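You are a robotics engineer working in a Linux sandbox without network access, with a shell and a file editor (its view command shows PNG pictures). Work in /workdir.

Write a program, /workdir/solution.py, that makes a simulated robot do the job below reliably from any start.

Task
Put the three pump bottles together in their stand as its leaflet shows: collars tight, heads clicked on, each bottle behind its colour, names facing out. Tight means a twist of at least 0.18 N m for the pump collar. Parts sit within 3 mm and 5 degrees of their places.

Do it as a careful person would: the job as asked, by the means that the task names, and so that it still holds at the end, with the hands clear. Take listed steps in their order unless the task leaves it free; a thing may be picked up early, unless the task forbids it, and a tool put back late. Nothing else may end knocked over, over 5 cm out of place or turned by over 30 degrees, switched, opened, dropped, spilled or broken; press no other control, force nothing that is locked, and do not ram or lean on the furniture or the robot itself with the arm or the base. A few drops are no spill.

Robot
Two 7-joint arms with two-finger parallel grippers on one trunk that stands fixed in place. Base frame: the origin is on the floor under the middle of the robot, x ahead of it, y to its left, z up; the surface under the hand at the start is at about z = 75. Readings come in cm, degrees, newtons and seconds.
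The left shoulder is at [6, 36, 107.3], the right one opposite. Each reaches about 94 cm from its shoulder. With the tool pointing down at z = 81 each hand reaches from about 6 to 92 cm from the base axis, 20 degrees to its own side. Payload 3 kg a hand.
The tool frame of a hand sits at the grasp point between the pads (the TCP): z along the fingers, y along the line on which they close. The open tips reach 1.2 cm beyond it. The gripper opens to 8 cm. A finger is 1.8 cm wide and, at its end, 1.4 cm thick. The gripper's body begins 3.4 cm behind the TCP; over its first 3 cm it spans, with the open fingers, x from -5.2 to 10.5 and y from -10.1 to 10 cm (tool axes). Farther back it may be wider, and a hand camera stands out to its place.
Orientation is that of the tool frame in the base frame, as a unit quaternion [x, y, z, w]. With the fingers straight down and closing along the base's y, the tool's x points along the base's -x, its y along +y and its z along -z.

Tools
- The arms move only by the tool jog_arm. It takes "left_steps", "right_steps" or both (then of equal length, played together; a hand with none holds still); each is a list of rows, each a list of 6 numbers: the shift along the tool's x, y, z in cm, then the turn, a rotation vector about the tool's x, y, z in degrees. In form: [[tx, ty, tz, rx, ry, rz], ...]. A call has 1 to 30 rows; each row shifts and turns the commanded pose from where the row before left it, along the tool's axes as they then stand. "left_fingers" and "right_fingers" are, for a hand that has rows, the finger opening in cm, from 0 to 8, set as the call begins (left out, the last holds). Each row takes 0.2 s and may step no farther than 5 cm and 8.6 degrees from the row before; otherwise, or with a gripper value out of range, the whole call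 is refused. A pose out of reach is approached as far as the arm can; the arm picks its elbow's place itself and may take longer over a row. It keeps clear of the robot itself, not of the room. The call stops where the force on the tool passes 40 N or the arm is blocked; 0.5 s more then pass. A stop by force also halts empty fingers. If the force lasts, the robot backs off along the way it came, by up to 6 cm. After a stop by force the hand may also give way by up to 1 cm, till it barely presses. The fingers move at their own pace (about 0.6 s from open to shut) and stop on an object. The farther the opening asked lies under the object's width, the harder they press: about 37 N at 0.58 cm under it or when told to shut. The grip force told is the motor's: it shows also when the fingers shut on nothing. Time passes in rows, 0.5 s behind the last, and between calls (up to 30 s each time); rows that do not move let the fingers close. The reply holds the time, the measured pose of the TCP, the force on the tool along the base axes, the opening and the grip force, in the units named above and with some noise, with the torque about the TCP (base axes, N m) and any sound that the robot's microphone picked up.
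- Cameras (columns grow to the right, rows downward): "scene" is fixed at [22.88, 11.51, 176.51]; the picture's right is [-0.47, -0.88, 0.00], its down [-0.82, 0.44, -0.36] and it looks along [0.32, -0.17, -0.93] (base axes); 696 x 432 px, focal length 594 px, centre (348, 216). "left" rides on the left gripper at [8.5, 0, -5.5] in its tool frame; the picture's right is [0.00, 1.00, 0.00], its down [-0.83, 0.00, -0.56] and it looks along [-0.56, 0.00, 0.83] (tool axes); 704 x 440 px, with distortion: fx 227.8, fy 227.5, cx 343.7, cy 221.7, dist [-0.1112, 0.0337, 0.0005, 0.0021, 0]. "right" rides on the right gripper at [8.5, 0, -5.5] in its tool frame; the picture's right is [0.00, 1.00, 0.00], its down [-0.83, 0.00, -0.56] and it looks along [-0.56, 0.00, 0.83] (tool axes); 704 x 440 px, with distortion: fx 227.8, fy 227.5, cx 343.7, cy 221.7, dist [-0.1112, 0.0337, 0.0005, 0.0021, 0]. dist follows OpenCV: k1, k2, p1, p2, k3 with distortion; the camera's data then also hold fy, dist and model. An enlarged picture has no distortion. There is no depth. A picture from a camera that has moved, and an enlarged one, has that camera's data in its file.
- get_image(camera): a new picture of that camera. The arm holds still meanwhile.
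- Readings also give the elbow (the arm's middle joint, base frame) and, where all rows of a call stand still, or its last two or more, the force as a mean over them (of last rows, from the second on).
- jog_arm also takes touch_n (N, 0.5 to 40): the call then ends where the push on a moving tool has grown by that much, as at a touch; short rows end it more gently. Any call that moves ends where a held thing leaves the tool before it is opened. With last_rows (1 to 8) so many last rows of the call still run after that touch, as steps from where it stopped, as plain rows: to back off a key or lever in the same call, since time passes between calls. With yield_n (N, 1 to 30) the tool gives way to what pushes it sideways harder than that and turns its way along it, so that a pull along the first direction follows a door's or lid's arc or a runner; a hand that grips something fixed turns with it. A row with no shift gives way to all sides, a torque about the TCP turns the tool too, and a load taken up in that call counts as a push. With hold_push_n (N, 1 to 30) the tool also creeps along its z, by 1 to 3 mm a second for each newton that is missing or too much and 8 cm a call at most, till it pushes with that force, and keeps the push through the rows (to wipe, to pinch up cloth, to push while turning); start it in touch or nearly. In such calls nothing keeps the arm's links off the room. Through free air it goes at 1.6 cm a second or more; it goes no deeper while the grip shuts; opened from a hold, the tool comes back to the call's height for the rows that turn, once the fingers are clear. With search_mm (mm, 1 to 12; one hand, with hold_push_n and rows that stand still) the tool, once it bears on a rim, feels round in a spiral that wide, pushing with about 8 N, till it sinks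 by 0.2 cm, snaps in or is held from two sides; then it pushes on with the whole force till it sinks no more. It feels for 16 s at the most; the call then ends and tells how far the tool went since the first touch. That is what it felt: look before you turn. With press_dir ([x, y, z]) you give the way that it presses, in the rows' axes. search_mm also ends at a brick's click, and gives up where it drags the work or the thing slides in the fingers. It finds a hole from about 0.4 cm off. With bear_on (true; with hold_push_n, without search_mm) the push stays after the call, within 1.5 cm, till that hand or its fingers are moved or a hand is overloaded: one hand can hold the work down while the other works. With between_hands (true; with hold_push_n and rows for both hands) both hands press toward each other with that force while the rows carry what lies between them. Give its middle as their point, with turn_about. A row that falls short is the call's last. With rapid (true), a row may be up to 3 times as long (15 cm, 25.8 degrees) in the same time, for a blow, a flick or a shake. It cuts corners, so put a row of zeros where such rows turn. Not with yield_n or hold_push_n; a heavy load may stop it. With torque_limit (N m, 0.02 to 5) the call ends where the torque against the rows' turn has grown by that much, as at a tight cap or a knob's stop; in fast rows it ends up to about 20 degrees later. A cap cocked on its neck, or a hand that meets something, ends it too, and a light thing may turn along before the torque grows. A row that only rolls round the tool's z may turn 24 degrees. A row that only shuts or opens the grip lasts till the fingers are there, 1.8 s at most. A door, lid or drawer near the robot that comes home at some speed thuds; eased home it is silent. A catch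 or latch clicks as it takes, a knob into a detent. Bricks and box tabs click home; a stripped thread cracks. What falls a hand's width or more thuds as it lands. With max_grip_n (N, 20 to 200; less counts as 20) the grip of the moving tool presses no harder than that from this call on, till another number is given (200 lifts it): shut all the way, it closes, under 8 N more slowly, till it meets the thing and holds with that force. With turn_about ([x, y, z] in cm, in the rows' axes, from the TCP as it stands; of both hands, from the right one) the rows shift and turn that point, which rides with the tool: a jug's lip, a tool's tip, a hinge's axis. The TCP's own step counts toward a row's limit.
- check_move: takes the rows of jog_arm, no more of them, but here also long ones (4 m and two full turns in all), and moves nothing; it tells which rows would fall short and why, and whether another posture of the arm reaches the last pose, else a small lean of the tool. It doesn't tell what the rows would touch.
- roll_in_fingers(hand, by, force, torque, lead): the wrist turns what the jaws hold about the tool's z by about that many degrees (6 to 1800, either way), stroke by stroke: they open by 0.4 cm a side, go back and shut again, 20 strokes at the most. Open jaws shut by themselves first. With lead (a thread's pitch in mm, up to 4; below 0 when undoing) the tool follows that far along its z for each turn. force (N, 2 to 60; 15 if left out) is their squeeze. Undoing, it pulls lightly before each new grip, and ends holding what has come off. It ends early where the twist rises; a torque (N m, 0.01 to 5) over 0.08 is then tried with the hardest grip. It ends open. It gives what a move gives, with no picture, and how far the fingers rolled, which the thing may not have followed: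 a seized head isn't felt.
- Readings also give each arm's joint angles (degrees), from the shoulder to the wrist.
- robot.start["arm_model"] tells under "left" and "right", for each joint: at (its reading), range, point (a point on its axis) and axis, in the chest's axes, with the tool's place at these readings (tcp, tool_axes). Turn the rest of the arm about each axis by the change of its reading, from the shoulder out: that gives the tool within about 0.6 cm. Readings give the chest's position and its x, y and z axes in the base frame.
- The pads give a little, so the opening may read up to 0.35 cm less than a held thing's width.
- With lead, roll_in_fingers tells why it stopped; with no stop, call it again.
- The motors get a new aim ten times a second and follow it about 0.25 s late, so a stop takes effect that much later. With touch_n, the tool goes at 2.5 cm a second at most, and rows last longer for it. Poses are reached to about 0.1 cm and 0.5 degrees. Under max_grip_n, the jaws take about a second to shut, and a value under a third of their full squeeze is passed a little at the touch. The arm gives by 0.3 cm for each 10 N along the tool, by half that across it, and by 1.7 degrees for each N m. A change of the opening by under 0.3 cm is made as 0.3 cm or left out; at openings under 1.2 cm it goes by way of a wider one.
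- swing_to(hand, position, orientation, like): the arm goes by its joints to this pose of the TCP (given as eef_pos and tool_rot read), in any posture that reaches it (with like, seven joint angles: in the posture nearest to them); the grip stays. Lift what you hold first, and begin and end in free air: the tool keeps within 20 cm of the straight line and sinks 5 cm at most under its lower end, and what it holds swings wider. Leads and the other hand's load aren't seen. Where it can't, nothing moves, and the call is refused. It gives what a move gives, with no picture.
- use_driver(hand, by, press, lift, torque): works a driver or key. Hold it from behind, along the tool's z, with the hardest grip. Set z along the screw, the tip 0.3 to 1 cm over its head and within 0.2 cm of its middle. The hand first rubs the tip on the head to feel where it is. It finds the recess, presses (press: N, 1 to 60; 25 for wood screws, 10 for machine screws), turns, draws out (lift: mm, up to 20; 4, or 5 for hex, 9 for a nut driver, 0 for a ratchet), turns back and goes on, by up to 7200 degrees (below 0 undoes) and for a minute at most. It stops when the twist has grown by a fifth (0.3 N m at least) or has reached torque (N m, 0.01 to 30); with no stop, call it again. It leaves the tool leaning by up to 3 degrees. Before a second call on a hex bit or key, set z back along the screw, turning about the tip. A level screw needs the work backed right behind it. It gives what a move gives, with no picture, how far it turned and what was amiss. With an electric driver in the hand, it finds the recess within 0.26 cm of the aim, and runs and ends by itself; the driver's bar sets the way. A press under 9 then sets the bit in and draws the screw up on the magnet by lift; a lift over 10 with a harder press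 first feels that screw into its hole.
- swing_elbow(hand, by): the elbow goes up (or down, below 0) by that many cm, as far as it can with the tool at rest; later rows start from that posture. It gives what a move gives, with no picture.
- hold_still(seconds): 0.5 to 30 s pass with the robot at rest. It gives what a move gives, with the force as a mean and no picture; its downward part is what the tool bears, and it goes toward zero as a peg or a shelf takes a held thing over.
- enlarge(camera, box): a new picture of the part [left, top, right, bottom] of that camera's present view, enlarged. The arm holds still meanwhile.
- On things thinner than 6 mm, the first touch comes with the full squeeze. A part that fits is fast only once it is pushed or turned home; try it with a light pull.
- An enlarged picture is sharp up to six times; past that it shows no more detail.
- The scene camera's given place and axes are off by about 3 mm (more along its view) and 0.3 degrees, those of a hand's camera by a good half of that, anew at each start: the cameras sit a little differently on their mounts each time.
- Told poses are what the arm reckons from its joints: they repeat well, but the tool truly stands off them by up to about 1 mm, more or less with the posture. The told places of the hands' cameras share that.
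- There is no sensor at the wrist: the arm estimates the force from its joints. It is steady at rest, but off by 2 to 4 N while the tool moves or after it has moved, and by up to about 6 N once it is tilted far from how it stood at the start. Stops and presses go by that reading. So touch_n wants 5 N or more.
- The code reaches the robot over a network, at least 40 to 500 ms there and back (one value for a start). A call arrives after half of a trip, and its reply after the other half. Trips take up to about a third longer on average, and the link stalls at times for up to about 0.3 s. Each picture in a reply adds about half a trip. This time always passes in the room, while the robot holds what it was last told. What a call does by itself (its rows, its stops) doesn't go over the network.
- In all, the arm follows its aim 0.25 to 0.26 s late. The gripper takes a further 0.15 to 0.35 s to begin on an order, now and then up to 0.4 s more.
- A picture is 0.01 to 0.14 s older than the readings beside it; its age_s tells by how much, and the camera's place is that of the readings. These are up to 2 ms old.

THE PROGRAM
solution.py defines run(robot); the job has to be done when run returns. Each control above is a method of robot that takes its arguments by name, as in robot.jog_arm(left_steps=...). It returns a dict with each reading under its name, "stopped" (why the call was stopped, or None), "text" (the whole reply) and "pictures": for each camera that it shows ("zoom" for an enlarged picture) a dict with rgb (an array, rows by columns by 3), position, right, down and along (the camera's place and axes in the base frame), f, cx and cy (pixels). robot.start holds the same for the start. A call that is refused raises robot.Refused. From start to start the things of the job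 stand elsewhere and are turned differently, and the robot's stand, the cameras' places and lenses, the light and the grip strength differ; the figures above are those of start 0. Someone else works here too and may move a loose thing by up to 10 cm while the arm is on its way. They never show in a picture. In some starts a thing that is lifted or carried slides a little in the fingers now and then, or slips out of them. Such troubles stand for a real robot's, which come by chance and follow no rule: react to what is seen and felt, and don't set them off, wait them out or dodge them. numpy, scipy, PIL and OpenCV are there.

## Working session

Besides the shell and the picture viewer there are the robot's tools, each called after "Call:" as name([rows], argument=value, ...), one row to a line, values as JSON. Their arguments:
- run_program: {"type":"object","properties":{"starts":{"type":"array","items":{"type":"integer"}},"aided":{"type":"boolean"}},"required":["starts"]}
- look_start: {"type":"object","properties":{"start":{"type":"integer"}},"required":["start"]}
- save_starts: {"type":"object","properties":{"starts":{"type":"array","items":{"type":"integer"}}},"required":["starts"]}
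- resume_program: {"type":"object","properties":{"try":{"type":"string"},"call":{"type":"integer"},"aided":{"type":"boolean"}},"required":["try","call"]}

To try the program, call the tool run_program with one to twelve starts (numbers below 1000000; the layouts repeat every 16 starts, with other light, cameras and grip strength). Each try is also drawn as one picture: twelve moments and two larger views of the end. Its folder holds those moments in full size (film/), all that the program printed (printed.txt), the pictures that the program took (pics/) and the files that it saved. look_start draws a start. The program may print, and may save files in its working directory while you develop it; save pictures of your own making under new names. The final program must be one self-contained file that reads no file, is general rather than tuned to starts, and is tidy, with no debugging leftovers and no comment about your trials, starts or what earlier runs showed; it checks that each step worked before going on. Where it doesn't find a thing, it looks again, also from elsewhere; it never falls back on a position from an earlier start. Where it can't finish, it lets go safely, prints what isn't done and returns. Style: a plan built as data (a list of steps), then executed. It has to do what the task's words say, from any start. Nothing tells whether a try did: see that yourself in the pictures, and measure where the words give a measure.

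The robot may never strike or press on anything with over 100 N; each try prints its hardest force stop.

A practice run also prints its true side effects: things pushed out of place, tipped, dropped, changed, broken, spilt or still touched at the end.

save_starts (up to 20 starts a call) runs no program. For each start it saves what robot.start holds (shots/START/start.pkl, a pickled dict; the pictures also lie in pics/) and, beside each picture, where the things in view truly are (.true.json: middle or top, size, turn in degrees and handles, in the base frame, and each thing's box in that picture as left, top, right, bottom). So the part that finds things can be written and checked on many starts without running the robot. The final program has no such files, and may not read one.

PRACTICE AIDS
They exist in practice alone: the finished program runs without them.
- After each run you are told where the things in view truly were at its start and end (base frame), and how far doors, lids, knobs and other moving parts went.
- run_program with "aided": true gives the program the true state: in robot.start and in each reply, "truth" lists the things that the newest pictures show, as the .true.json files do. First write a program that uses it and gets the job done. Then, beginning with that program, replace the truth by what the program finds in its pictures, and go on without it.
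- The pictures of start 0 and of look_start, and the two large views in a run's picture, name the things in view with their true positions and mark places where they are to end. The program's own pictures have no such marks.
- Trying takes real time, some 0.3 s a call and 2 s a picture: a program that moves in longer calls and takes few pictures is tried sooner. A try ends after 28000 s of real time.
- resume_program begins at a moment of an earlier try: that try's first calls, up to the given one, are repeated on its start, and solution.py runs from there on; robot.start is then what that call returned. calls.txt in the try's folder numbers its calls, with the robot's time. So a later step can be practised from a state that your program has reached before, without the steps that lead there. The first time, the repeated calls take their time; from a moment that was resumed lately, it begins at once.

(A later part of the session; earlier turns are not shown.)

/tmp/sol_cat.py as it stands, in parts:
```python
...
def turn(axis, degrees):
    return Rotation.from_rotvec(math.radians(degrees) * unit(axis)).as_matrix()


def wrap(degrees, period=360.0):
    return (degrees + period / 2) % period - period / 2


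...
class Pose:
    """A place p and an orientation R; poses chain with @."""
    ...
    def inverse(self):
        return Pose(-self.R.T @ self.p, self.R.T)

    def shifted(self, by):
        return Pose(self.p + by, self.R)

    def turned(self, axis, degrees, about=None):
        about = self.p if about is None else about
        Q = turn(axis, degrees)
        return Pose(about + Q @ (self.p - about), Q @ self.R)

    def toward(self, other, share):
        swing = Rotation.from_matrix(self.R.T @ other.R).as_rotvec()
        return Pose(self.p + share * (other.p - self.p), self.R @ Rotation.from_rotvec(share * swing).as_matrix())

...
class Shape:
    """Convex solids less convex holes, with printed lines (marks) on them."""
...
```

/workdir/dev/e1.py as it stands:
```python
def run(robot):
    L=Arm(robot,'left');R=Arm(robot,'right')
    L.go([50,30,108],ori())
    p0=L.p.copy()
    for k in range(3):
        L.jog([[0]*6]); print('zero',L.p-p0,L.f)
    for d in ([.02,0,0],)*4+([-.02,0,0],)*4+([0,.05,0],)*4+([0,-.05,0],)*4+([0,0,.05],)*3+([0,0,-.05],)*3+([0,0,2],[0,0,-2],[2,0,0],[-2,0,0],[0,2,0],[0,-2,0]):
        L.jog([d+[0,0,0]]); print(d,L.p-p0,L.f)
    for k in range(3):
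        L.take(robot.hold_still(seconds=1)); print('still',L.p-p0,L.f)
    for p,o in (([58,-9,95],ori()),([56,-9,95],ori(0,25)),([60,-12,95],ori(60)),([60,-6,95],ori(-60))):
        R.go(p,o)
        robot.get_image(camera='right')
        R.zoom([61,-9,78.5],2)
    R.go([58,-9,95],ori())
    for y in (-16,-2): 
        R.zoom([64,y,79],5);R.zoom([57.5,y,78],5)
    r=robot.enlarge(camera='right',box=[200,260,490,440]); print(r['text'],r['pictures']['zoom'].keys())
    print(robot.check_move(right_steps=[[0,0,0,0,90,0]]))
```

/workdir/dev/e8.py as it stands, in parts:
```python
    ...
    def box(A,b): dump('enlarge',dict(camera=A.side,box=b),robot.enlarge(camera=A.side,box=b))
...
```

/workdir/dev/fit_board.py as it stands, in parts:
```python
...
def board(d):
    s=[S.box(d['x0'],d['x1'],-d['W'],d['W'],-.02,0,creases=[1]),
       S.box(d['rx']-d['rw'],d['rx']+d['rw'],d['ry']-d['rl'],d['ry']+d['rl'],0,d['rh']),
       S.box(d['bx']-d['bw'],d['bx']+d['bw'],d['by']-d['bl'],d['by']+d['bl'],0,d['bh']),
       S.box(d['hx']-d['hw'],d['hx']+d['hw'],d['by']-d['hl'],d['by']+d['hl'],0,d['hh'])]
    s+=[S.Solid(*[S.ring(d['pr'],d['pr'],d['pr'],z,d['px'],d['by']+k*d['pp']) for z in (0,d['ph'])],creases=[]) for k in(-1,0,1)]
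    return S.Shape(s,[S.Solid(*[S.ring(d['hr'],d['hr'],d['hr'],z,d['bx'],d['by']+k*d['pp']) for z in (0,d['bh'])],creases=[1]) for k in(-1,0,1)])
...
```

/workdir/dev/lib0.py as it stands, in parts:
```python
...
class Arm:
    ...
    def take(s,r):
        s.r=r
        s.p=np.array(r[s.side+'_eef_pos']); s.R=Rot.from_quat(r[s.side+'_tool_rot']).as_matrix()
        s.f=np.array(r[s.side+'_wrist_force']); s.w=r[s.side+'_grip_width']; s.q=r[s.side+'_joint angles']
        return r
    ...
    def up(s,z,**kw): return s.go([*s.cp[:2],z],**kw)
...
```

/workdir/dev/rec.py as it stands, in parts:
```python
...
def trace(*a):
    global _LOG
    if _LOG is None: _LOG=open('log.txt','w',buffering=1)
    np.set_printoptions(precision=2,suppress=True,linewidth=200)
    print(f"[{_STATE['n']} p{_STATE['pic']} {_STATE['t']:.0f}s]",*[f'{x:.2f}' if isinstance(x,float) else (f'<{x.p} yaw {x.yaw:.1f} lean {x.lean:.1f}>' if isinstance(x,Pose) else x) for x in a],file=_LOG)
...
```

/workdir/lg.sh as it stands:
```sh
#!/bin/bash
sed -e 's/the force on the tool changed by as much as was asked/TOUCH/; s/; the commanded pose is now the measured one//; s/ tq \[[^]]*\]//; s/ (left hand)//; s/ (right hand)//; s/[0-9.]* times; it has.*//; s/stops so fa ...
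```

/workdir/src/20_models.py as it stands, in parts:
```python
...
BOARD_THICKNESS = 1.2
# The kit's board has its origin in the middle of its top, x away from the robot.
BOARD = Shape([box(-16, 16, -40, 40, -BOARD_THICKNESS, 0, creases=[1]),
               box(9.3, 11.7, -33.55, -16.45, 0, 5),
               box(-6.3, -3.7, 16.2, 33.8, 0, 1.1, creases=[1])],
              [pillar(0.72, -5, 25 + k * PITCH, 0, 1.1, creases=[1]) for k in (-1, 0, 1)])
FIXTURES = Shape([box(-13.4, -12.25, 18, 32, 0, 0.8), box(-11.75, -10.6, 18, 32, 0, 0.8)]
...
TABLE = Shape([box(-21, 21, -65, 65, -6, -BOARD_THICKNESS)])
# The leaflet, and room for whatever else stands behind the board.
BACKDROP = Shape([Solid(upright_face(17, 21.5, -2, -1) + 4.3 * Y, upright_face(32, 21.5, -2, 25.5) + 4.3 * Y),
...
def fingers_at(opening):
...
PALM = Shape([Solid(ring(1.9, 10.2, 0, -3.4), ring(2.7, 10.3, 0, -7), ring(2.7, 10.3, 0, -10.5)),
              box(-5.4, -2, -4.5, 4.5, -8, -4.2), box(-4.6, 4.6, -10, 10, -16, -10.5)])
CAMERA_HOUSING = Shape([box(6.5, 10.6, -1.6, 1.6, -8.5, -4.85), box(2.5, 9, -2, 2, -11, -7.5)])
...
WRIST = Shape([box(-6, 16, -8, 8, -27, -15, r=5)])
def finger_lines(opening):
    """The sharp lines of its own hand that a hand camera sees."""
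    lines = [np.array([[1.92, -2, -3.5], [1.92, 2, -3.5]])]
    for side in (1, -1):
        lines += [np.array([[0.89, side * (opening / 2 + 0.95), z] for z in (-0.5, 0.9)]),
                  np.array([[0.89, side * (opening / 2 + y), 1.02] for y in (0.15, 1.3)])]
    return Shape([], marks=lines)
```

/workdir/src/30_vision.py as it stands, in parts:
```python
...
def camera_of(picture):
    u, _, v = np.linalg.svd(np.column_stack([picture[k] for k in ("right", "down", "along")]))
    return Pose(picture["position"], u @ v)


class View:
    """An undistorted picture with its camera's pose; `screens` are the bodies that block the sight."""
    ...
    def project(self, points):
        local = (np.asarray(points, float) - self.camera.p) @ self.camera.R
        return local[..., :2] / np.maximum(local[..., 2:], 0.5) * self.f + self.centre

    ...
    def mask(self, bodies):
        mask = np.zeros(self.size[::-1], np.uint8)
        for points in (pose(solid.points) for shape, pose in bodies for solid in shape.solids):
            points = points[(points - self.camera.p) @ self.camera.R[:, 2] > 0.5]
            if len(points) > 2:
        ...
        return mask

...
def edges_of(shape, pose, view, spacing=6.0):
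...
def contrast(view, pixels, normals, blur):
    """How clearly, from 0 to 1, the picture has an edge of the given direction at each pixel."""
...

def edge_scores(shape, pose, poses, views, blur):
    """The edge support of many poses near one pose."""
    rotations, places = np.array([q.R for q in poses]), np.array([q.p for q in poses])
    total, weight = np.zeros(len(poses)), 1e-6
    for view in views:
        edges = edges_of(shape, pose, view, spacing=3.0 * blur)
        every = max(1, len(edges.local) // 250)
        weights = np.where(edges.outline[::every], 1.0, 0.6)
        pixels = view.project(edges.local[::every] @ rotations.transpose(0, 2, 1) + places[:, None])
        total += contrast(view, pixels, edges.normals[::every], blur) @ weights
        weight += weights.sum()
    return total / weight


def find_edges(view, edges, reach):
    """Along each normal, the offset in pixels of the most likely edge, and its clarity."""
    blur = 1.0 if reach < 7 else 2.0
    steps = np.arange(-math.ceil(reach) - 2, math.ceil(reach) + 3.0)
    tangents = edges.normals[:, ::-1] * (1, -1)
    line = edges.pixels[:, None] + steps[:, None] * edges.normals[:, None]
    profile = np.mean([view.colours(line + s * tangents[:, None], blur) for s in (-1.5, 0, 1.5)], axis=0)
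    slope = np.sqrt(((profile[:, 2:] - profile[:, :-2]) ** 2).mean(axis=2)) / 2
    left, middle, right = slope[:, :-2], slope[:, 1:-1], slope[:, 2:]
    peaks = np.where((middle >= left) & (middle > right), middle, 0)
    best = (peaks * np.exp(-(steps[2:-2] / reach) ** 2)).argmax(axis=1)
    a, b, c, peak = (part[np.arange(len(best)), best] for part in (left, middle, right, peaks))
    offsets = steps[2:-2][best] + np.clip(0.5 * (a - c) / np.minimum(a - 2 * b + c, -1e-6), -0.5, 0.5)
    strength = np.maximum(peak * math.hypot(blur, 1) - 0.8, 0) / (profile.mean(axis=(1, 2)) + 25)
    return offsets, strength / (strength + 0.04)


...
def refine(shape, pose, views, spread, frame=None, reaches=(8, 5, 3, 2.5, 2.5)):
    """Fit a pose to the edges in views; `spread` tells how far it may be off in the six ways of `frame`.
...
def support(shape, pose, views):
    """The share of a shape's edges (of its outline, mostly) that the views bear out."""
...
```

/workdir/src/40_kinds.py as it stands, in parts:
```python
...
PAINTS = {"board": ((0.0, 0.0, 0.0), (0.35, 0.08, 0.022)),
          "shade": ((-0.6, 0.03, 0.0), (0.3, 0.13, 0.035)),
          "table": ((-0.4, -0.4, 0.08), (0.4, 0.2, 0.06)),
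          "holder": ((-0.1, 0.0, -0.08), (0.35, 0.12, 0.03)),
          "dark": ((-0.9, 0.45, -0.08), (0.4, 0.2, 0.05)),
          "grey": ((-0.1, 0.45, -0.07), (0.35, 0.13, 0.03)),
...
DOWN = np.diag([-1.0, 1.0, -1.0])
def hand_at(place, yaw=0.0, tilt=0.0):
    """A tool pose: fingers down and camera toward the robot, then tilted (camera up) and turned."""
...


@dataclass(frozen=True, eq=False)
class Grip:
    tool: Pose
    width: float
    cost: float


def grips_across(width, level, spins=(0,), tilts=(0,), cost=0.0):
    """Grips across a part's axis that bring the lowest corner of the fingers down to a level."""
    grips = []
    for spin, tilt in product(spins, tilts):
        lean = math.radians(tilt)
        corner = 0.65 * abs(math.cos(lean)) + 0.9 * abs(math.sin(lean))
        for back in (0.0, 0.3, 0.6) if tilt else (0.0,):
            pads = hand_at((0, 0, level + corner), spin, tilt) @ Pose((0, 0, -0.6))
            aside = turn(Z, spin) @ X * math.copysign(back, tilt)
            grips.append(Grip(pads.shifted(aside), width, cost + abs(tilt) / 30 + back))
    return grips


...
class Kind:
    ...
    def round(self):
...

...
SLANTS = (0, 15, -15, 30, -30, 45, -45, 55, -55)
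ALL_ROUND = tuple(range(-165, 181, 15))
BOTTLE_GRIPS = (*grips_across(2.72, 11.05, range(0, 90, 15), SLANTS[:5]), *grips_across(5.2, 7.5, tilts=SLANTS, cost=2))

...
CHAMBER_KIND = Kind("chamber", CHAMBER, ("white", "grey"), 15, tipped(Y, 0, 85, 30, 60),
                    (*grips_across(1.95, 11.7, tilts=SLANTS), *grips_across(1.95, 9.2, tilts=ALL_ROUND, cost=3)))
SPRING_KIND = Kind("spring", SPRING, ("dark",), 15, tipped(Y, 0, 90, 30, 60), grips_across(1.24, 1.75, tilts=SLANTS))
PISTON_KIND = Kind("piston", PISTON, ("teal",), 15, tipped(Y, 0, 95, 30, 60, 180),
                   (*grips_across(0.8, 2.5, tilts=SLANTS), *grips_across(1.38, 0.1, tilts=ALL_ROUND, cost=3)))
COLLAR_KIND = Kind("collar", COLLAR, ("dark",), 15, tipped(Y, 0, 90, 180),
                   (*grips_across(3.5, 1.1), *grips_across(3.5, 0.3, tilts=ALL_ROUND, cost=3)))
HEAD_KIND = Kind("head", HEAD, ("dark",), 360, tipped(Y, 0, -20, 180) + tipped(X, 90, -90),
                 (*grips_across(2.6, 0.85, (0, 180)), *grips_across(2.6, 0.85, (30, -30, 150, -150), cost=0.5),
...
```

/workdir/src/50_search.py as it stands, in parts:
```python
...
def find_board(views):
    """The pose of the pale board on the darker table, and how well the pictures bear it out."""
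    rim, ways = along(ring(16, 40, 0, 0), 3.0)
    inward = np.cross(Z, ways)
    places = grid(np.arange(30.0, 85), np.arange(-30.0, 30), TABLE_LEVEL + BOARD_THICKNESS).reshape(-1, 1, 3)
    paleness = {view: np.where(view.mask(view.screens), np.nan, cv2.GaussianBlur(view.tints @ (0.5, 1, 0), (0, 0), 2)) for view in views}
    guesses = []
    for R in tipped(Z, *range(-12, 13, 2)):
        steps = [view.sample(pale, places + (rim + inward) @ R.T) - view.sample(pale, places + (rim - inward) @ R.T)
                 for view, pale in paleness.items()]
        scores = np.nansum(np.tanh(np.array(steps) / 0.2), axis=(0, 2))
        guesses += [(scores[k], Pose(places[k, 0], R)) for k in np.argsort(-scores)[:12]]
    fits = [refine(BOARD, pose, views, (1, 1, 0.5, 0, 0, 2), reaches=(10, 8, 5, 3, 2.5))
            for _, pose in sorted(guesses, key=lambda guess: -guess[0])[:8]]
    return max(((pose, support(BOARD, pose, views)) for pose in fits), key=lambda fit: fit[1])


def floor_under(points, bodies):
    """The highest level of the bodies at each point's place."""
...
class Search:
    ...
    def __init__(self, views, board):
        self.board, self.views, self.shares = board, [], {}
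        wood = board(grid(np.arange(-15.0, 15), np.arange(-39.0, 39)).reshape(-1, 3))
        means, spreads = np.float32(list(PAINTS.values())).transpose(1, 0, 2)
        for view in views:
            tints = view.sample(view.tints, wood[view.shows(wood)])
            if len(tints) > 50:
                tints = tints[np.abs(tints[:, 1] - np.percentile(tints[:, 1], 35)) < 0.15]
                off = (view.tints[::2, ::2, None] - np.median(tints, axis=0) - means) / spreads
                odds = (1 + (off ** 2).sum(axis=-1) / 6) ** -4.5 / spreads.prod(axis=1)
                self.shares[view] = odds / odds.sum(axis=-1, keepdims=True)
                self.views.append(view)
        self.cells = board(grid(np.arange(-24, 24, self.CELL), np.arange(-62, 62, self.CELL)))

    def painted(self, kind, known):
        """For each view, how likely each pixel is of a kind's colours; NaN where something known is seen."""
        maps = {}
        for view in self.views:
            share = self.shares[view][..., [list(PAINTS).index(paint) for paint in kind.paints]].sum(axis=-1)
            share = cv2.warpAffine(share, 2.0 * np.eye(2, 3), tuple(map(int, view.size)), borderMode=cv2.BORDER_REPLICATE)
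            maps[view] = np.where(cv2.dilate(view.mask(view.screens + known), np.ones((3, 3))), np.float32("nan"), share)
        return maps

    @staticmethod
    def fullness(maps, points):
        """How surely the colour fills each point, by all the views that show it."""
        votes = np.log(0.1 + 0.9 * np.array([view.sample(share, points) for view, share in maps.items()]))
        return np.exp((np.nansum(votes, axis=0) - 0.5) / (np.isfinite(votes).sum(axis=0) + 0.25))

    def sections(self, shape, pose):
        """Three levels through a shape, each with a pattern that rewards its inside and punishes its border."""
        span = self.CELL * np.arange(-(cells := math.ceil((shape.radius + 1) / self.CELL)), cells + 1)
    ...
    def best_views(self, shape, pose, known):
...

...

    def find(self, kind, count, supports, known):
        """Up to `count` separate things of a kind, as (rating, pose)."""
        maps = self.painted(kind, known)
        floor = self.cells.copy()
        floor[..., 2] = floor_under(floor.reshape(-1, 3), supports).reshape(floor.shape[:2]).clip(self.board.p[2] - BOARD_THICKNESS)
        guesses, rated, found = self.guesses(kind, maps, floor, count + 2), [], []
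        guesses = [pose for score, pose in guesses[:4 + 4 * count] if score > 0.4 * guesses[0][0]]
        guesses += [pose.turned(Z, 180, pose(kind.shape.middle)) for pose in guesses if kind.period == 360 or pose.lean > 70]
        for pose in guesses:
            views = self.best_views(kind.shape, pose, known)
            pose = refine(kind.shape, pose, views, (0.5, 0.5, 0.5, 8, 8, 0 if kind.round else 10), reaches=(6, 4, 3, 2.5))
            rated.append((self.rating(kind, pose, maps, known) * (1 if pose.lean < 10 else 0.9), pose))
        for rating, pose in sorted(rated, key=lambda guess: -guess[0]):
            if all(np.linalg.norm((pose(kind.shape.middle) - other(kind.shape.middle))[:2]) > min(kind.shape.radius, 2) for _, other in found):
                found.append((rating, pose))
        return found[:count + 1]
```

View /workdir/v/a.png

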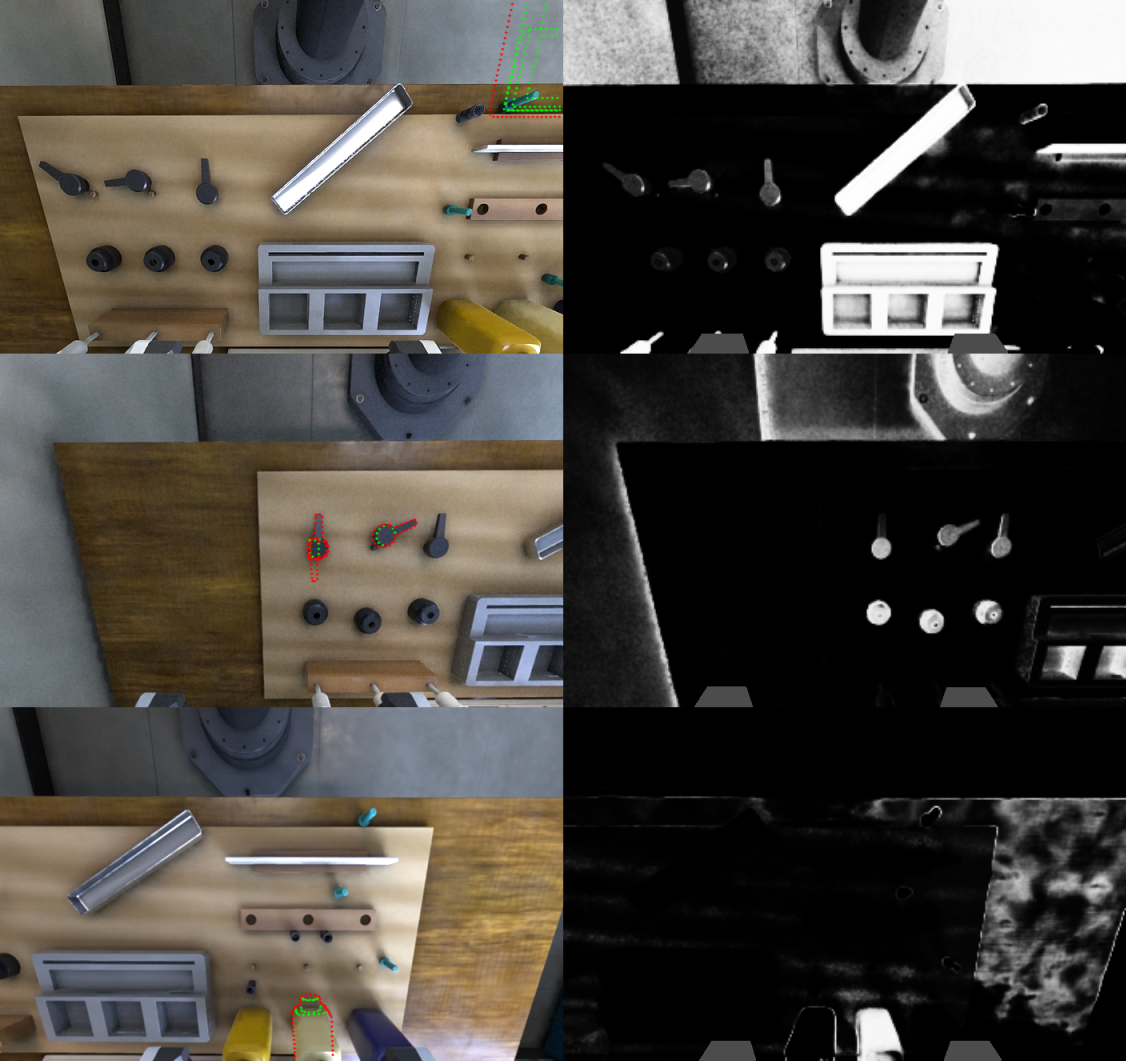

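```bash
cd /workdir && python3 - <<'E'
p='src/30_vision.py'; s=open(p).read()
i=s.index('def edge_scores');j=s.index('def find_edges')
s=s[:i]+'''def edge_scores(shape, pose, shifts, views, blur):
    """The edge support of a pose after each of many small shifts."""
    total, weight = np.zeros(len(shifts)), 1e-6
    for view in views:
        edges = edges_of(shape, pose, view, spacing=3.0 * blur)
        every = len(edges.local) // 200 + 1
        weights = np.where(edges.outline[::every], 1.0, 0.6)
        pixels = view.project(pose(edges.local[::every]) + shifts[:, None])
        total += contrast(view, pixels, edges.normals[::every], blur) @ weights
        weight += weights.sum()
    return total / weight


'''+s[j:]
s+='''

def locate(shape, poses, views, reach, spread):
    """Fit a shape near one of some poses, each of which may be off by `reach` cm along the three axes."""
    scale = max(view.scale(poses[0](shape.middle)) for view in views)
    blur = float(np.clip(round(max(reach) * scale / 12), 1, 4))
    step = max(1.3 * blur / scale, max(reach) / 15)
    shifts = step * np.array(list(product(*(range(-round(r / step), round(r / step) + 1) for r in reach))))
    scores = np.array([edge_scores(shape, pose, shifts, views, blur) for pose in poses])
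    scores *= 1 - 0.1 * np.linalg.norm(shifts, axis=1) / max(reach)
    which, shift = np.unravel_index(scores.argmax(), scores.shape)
    return refine(shape, poses[which].shifted(shifts[shift]), views, spread, reaches=(3 + 3 * blur, 3 + blur, 3, 2.5))
'''
open(p,'w').write(s)

p='src/40_kinds.py'; s=open(p).read()
s=s.replace('SPRING, ("dark",)','SPRING, ("dark", "grey")').replace('COLLAR, ("dark",)','COLLAR, ("dark", "grey")').replace('HEAD, ("dark",)','HEAD, ("dark", "grey")')
s=s.replace('tilts=SLANTS, cost=2))','tilts=SLANTS, cost=3))').replace('1.95, 11.7','1.95, 11.75')
s=s.replace('''class Grip:
    tool: Pose
    width: float
    cost: float
''','''class Grip:
    """A tool pose in a part's frame. Grips that cost 3 or more serve only to stand a fallen part up."""
    tool: Pose
    width: float
    cost: float
''').replace("cost + abs(tilt) / 30 + back","cost + abs(tilt) / 30 + back")
open(p,'w').write(s)

p='src/50_search.py'; s=open(p).read()
i=s.index('    def painted(');j=s.index('    @staticmethod')
s=s[:i]+'''    def painted(self, kind, stand, known):
        """For each view, how likely each pixel is of a kind's colours; NaN where that says nothing."""
        maps = {}
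        for view in self.views:
            share, ungrey = (cv2.warpAffine(self.shares[view] @ np.float32([paint in paints for paint in PAINTS]), 2.0 * np.eye(2, 3),
                                            tuple(map(int, view.size)), borderMode=cv2.BORDER_REPLICATE)
                             for paints in (kind.paints, set(kind.paints) - {"grey"}))
            blind = cv2.dilate(view.mask(view.screens + known), np.ones((3, 3))) | 1 - view.mask([(AIR, self.board)])
            maps[view] = np.where(blind, np.float32("nan"), np.where(cv2.dilate(view.mask(stand), np.ones((3, 3))), ungrey, share))
        return maps

'''+s[j:]
s=s.replace("np.arange(-24, 24, self.CELL)","np.arange(-21, 21, self.CELL)")
i=s.index('    def find(self')
s=s[:i]+'''    def confirm(self, kind, pose, stand, known):
        """Fit a thing anew where it is believed to be, as (rating, pose)."""
        return self.polish(kind, pose, self.painted(kind, stand, known), known, 0.5)

    def polish(self, kind, pose, maps, known, reach):
        views = self.best_views(kind.shape, pose, known)
        pose = locate(kind.shape, [pose], views, (reach, reach, 0), (0.5, 0.5, 0.5, 8, 8, 0 if kind.round else 10))
        return self.rating(kind, pose, maps, known) * (1 if pose.lean < 10 else 0.9), pose

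    def find(self, kind, count, stand, known, seats=()):
        """Up to `count` separate things of a kind, on the table, board or stand or at some seats, as (rating, pose)."""
        maps, floor = self.painted(kind, stand, known), self.cells.copy()
        levels = floor_under(floor.reshape(-1, 3), [(SLAB, self.board)] + stand)
        floor[..., 2] = levels.reshape(floor.shape[:2]).clip(self.board.p[2] - BOARD_THICKNESS)
        guesses = self.guesses(kind, maps, floor, count + 2)
        guesses = [pose for score, pose in guesses[:6 + 4 * count] if score > 0.4 * guesses[0][0]]
        guesses += [pose.turned(Z, 180, pose(kind.shape.middle)) for pose in guesses if kind.period == 360 or pose.lean > 70]
        rated, found = [self.polish(kind, pose, maps, known, min(0.3 * kind.shape.radius, 1.8)) for pose in [*guesses, *seats]], []
        for rating, pose in sorted(rated, key=lambda guess: -guess[0]):
            if all(np.linalg.norm((pose(kind.shape.middle) - other(kind.shape.middle))[:2]) > min(kind.shape.radius, 2) for _, other in found):
                found.append((rating, pose))
        trace("found", kind.name, [(round(q, 2), p.p.round(1).tolist(), round(p.lean)) for q, p in found[:count + 1]])
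        return found[:count]
'''
open(p,'w').write(s)

p='src/20_models.py'; s=open(p).read()
s=s.replace('''BOARD = Shape([box(-16, 16, -40, 40, -BOARD_THICKNESS, 0, creases=[1]),
               box(9.3, 11.7, -33.55, -16.45, 0, 5),
               box(-6.3, -3.7, 16.2, 33.8, 0, 1.1, creases=[1])],
''','''SLAB = Shape([box(-16, 16, -40, 40, -BOARD_THICKNESS, 0, creases=[1])])
BOARD = Shape(SLAB.solids + [box(9.3, 11.7, -33.55, -16.45, 0, 5), box(-6.3, -3.7, 16.2, 33.8, 0, 1.1, creases=[1])],
''')
s=s.replace('''# The leaflet, and room''','''# The space in which parts are looked for.
AIR = Shape([box(-20.5, 21, -60, 60, -BOARD_THICKNESS, 0), box(0, 16, -40, 40, 0, 19)])
# The leaflet, and room''')
open(p,'w').write(s)
E
cat > src/60_arm.py <<'E'


# ---------------------------------------------------------------- one arm

class Trouble(Exception):
    """Something did not go as planned."""


def heading(tool):
    return Pose(R=tool.R @ DOWN).yaw


class Arm:
    def __init__(self, robot, side):
        self.robot, self.side, self.sign = robot, side, 1 if side == "left" else -1
        self.shoulder = np.add(robot.start["chest position"], robot.start["arm_model"][side]["point"][0])
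        self.lens = robot.start["pictures"][side]
        self.rest = hand_at((42, 52 * self.sign, 110))
        self.read(robot.start)
        self.aim = self.pose
        self.mount = self.pose.inverse() @ camera_of(self.lens)
        self.held, self.hold = None, None

    def read(self, reply):
        self.pose = Pose(reply[f"{self.side}_eef_pos"], Rotation.from_quat(reply[f"{self.side}_tool_rot"]).as_matrix())
        self.force, self.torque = (np.array(reply[f"{self.side}_{name}"]) for name in ("wrist_force", "torque"))
        self.opening, self.text = reply[f"{self.side}_grip_width"], reply["text"]
        return reply["stopped"]

    # ---- what it can reach and what room it takes

    def bearing(self, tool):
        """The heading at which the wrist's roll is in the middle of its range."""
        reach = tool.p - self.shoulder
        return math.degrees(math.atan2(reach[1], reach[0])) - 45 * self.sign

    def strain(self, tool):
        """How awkward a tool pose is; infinite if out of reach."""
        axis = tool.R[:, 2]
        flange = tool.p - 21 * axis - self.shoulder
        stretch = math.hypot(flange @ axis, np.linalg.norm(flange - (flange @ axis) * axis) - 8.8)
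        roll = abs(wrap(heading(tool) - self.bearing(tool)))
        if stretch > 71.2 or roll > 145 or axis[2] > -0.42:
            return math.inf
        return abs(heading(tool)) / 240 + max(roll - 100, 0) / 45 + max(stretch - 66, 0) / 5 + max(-self.sign * tool.p[1], 0) / 60

    def bodies(self, tool, opening, load=None):
        """The hand and wrist at a tool pose, with a load given as a shape and its pose in the tool frame."""
        inward = tool.inverse()(self.shoulder)
        wrist = tool @ Pose(R=turn(Z, math.degrees(math.atan2(inward[1], inward[0]))))
        bodies = [(fingers_at(round(opening, 1)), tool), (PALM, tool), (CAMERA_HOUSING, tool), (WRIST, wrist)]
        return bodies + ([(load[0], tool @ load[1])] if load else [])

    @property
    def load(self):
        return self.held and (self.held.kind.shape, self.hold)

    def can_follow(self, poses):
        reply = self.robot.check_move(**{f"{self.side}_steps": self.rows(poses, math.inf)})
        if "fall short" in reply["text"]:
            trace("check_move", self.side, reply["text"][:300])
            return False
        return True

    # ---- moving

    def rows(self, poses, pace):
        """Rows from the present aim through some poses, none longer than `pace` cm."""
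        rows, last = [], self.aim
        for pose in poses:
            distance, angle = last.gap(pose)
            count = max(1, math.ceil(distance / pace), math.ceil(angle / (4 + pace)))
            for k in range(count):
                rows.append(last.toward(pose, k / count).inverse() @ last.toward(pose, (k + 1) / count))
            last = pose
        return [[*row.p.tolist(), *Rotation.from_matrix(row.R).as_rotvec(degrees=True).tolist()] for row in rows]

    def go(self, *poses, pace=4.5, fingers=None, touch=None):
        """Move through some poses. Tells whether a touch of so many newtons ended the move."""
        rows, options = self.rows(poses, pace), {f"{self.side}_fingers": fingers, "touch_n": touch}
        options = {name: value for name, value in options.items() if value is not None}
        for first in range(0, len(rows), 30):
            stop = self.read(self.robot.jog_arm(**{f"{self.side}_steps": rows[first:first + 30]}, **options))
            if stop:
                trace("stop", self.side, stop[:90], self.pose.p, "for", poses[-1].p, self.force)
                self.aim = self.pose
                if touch and "force on the tool changed" in stop:
                    return True
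                raise Trouble(f"the {self.side} arm stopped: {stop}")
        self.aim = poses[-1]
        if not touch and self.pose.gap(self.aim)[0] > 1.5:
            self.aim = self.pose
            raise Trouble(f"the {self.side} arm fell short")
        return False

    def settle(self, goal, point=(0, 0, 0), pace=1.0):
        """Bring the tool to a pose, and a point that rides with it to within the arm's play."""
        self.go(goal, goal, pace=pace)
        for _ in range(4):
            miss = goal(point) - self.pose(point)
            if np.linalg.norm(miss[:2]) < 0.035 and abs(miss[2]) < 0.07 and self.pose.gap(goal)[1] < 0.6:
                break
            self.aim = self.pose.toward(goal, 0.25)
            self.go(goal, goal)
        trace("settled", _, goal(point) - self.pose(point), self.pose.gap(goal)[1])

    def set_fingers(self, opening):
        self.go(self.aim, fingers=opening)

    # ---- looking

    def enlarge(self, box):
        picture = self.robot.enlarge(camera=self.side, box=[round(v) for v in box])["pictures"]["zoom"]
        return View(picture, self.pose @ self.mount, self.bodies(self.pose, self.opening)[:2])

    def look_at(self, points):
        """An enlarged picture that holds some points."""
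        local = (self.pose @ self.mount).inverse()(points)
        flat = (local[:, :2] / np.maximum(local[:, 2:], 1)).clip(-1.7, 1.7)
        square = (flat ** 2).sum(axis=1, keepdims=True)
        k1, k2 = self.lens.get("dist", (0, 0))[:2]
        pixels = flat * (1 + k1 * square + k2 * square ** 2) * self.lens["f"] + (self.lens["cx"], self.lens["cy"])
        size = np.array(self.lens["rgb"].shape[1::-1])
        half = size / 2 * np.clip(((np.ptp(pixels, axis=0) + 30) / size).max(), 0.2, 1)
        middle = np.clip((pixels.min(axis=0) + pixels.max(axis=0)) / 2, half, size - half)
        return self.enlarge([*(middle - half), *(middle + half)])

    def own(self, view):
        """A view of this hand's camera in the tool frame."""
        view = copy.copy(view)
        view.camera, view.screens = self.mount, [(shape, Pose()) for shape, _ in view.screens[:2]]
        return view

    def calibrate(self):
        """Find from the picture of the open fingers how the camera sits on the hand. Tells how well that went."""
        lines = finger_lines(self.opening)
        view = self.own(self.look_at(np.vstack([1.35 * lines.points, lines.points])))
        view.screens = []
        shifts = np.array(list(product(np.arange(-0.6, 0.61, 0.05), repeat=3)))
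        pose = Pose(shifts[edge_scores(lines, Pose(), shifts, [view], 2.0).argmax()])
        pose = refine(lines, pose, [view], (0.3, 0.3, 0.3, 0, 0, 0.3), frame=self.mount, reaches=(5, 3, 2.5, 2.5))
        quality = support(lines, pose, [view])
        trace("calibrated", self.side, pose, quality)
        if quality > 0.7:
            self.mount = pose.inverse() @ self.mount
        return quality > 0.7
E
grep -n "fall short" -r runs/*/log.txt | head -3 | cut -c1-400; grep -h -o "fall short.*" -r runs/*/log.txt | sort | uniq -c | sort -rn | head -5 | cut -c1-300; grep -h "check_move" -r dev/e*.py | head -3
```

```text
    print(robot.check_move(right_steps=[[0,0,0,0,90,0]]))
```

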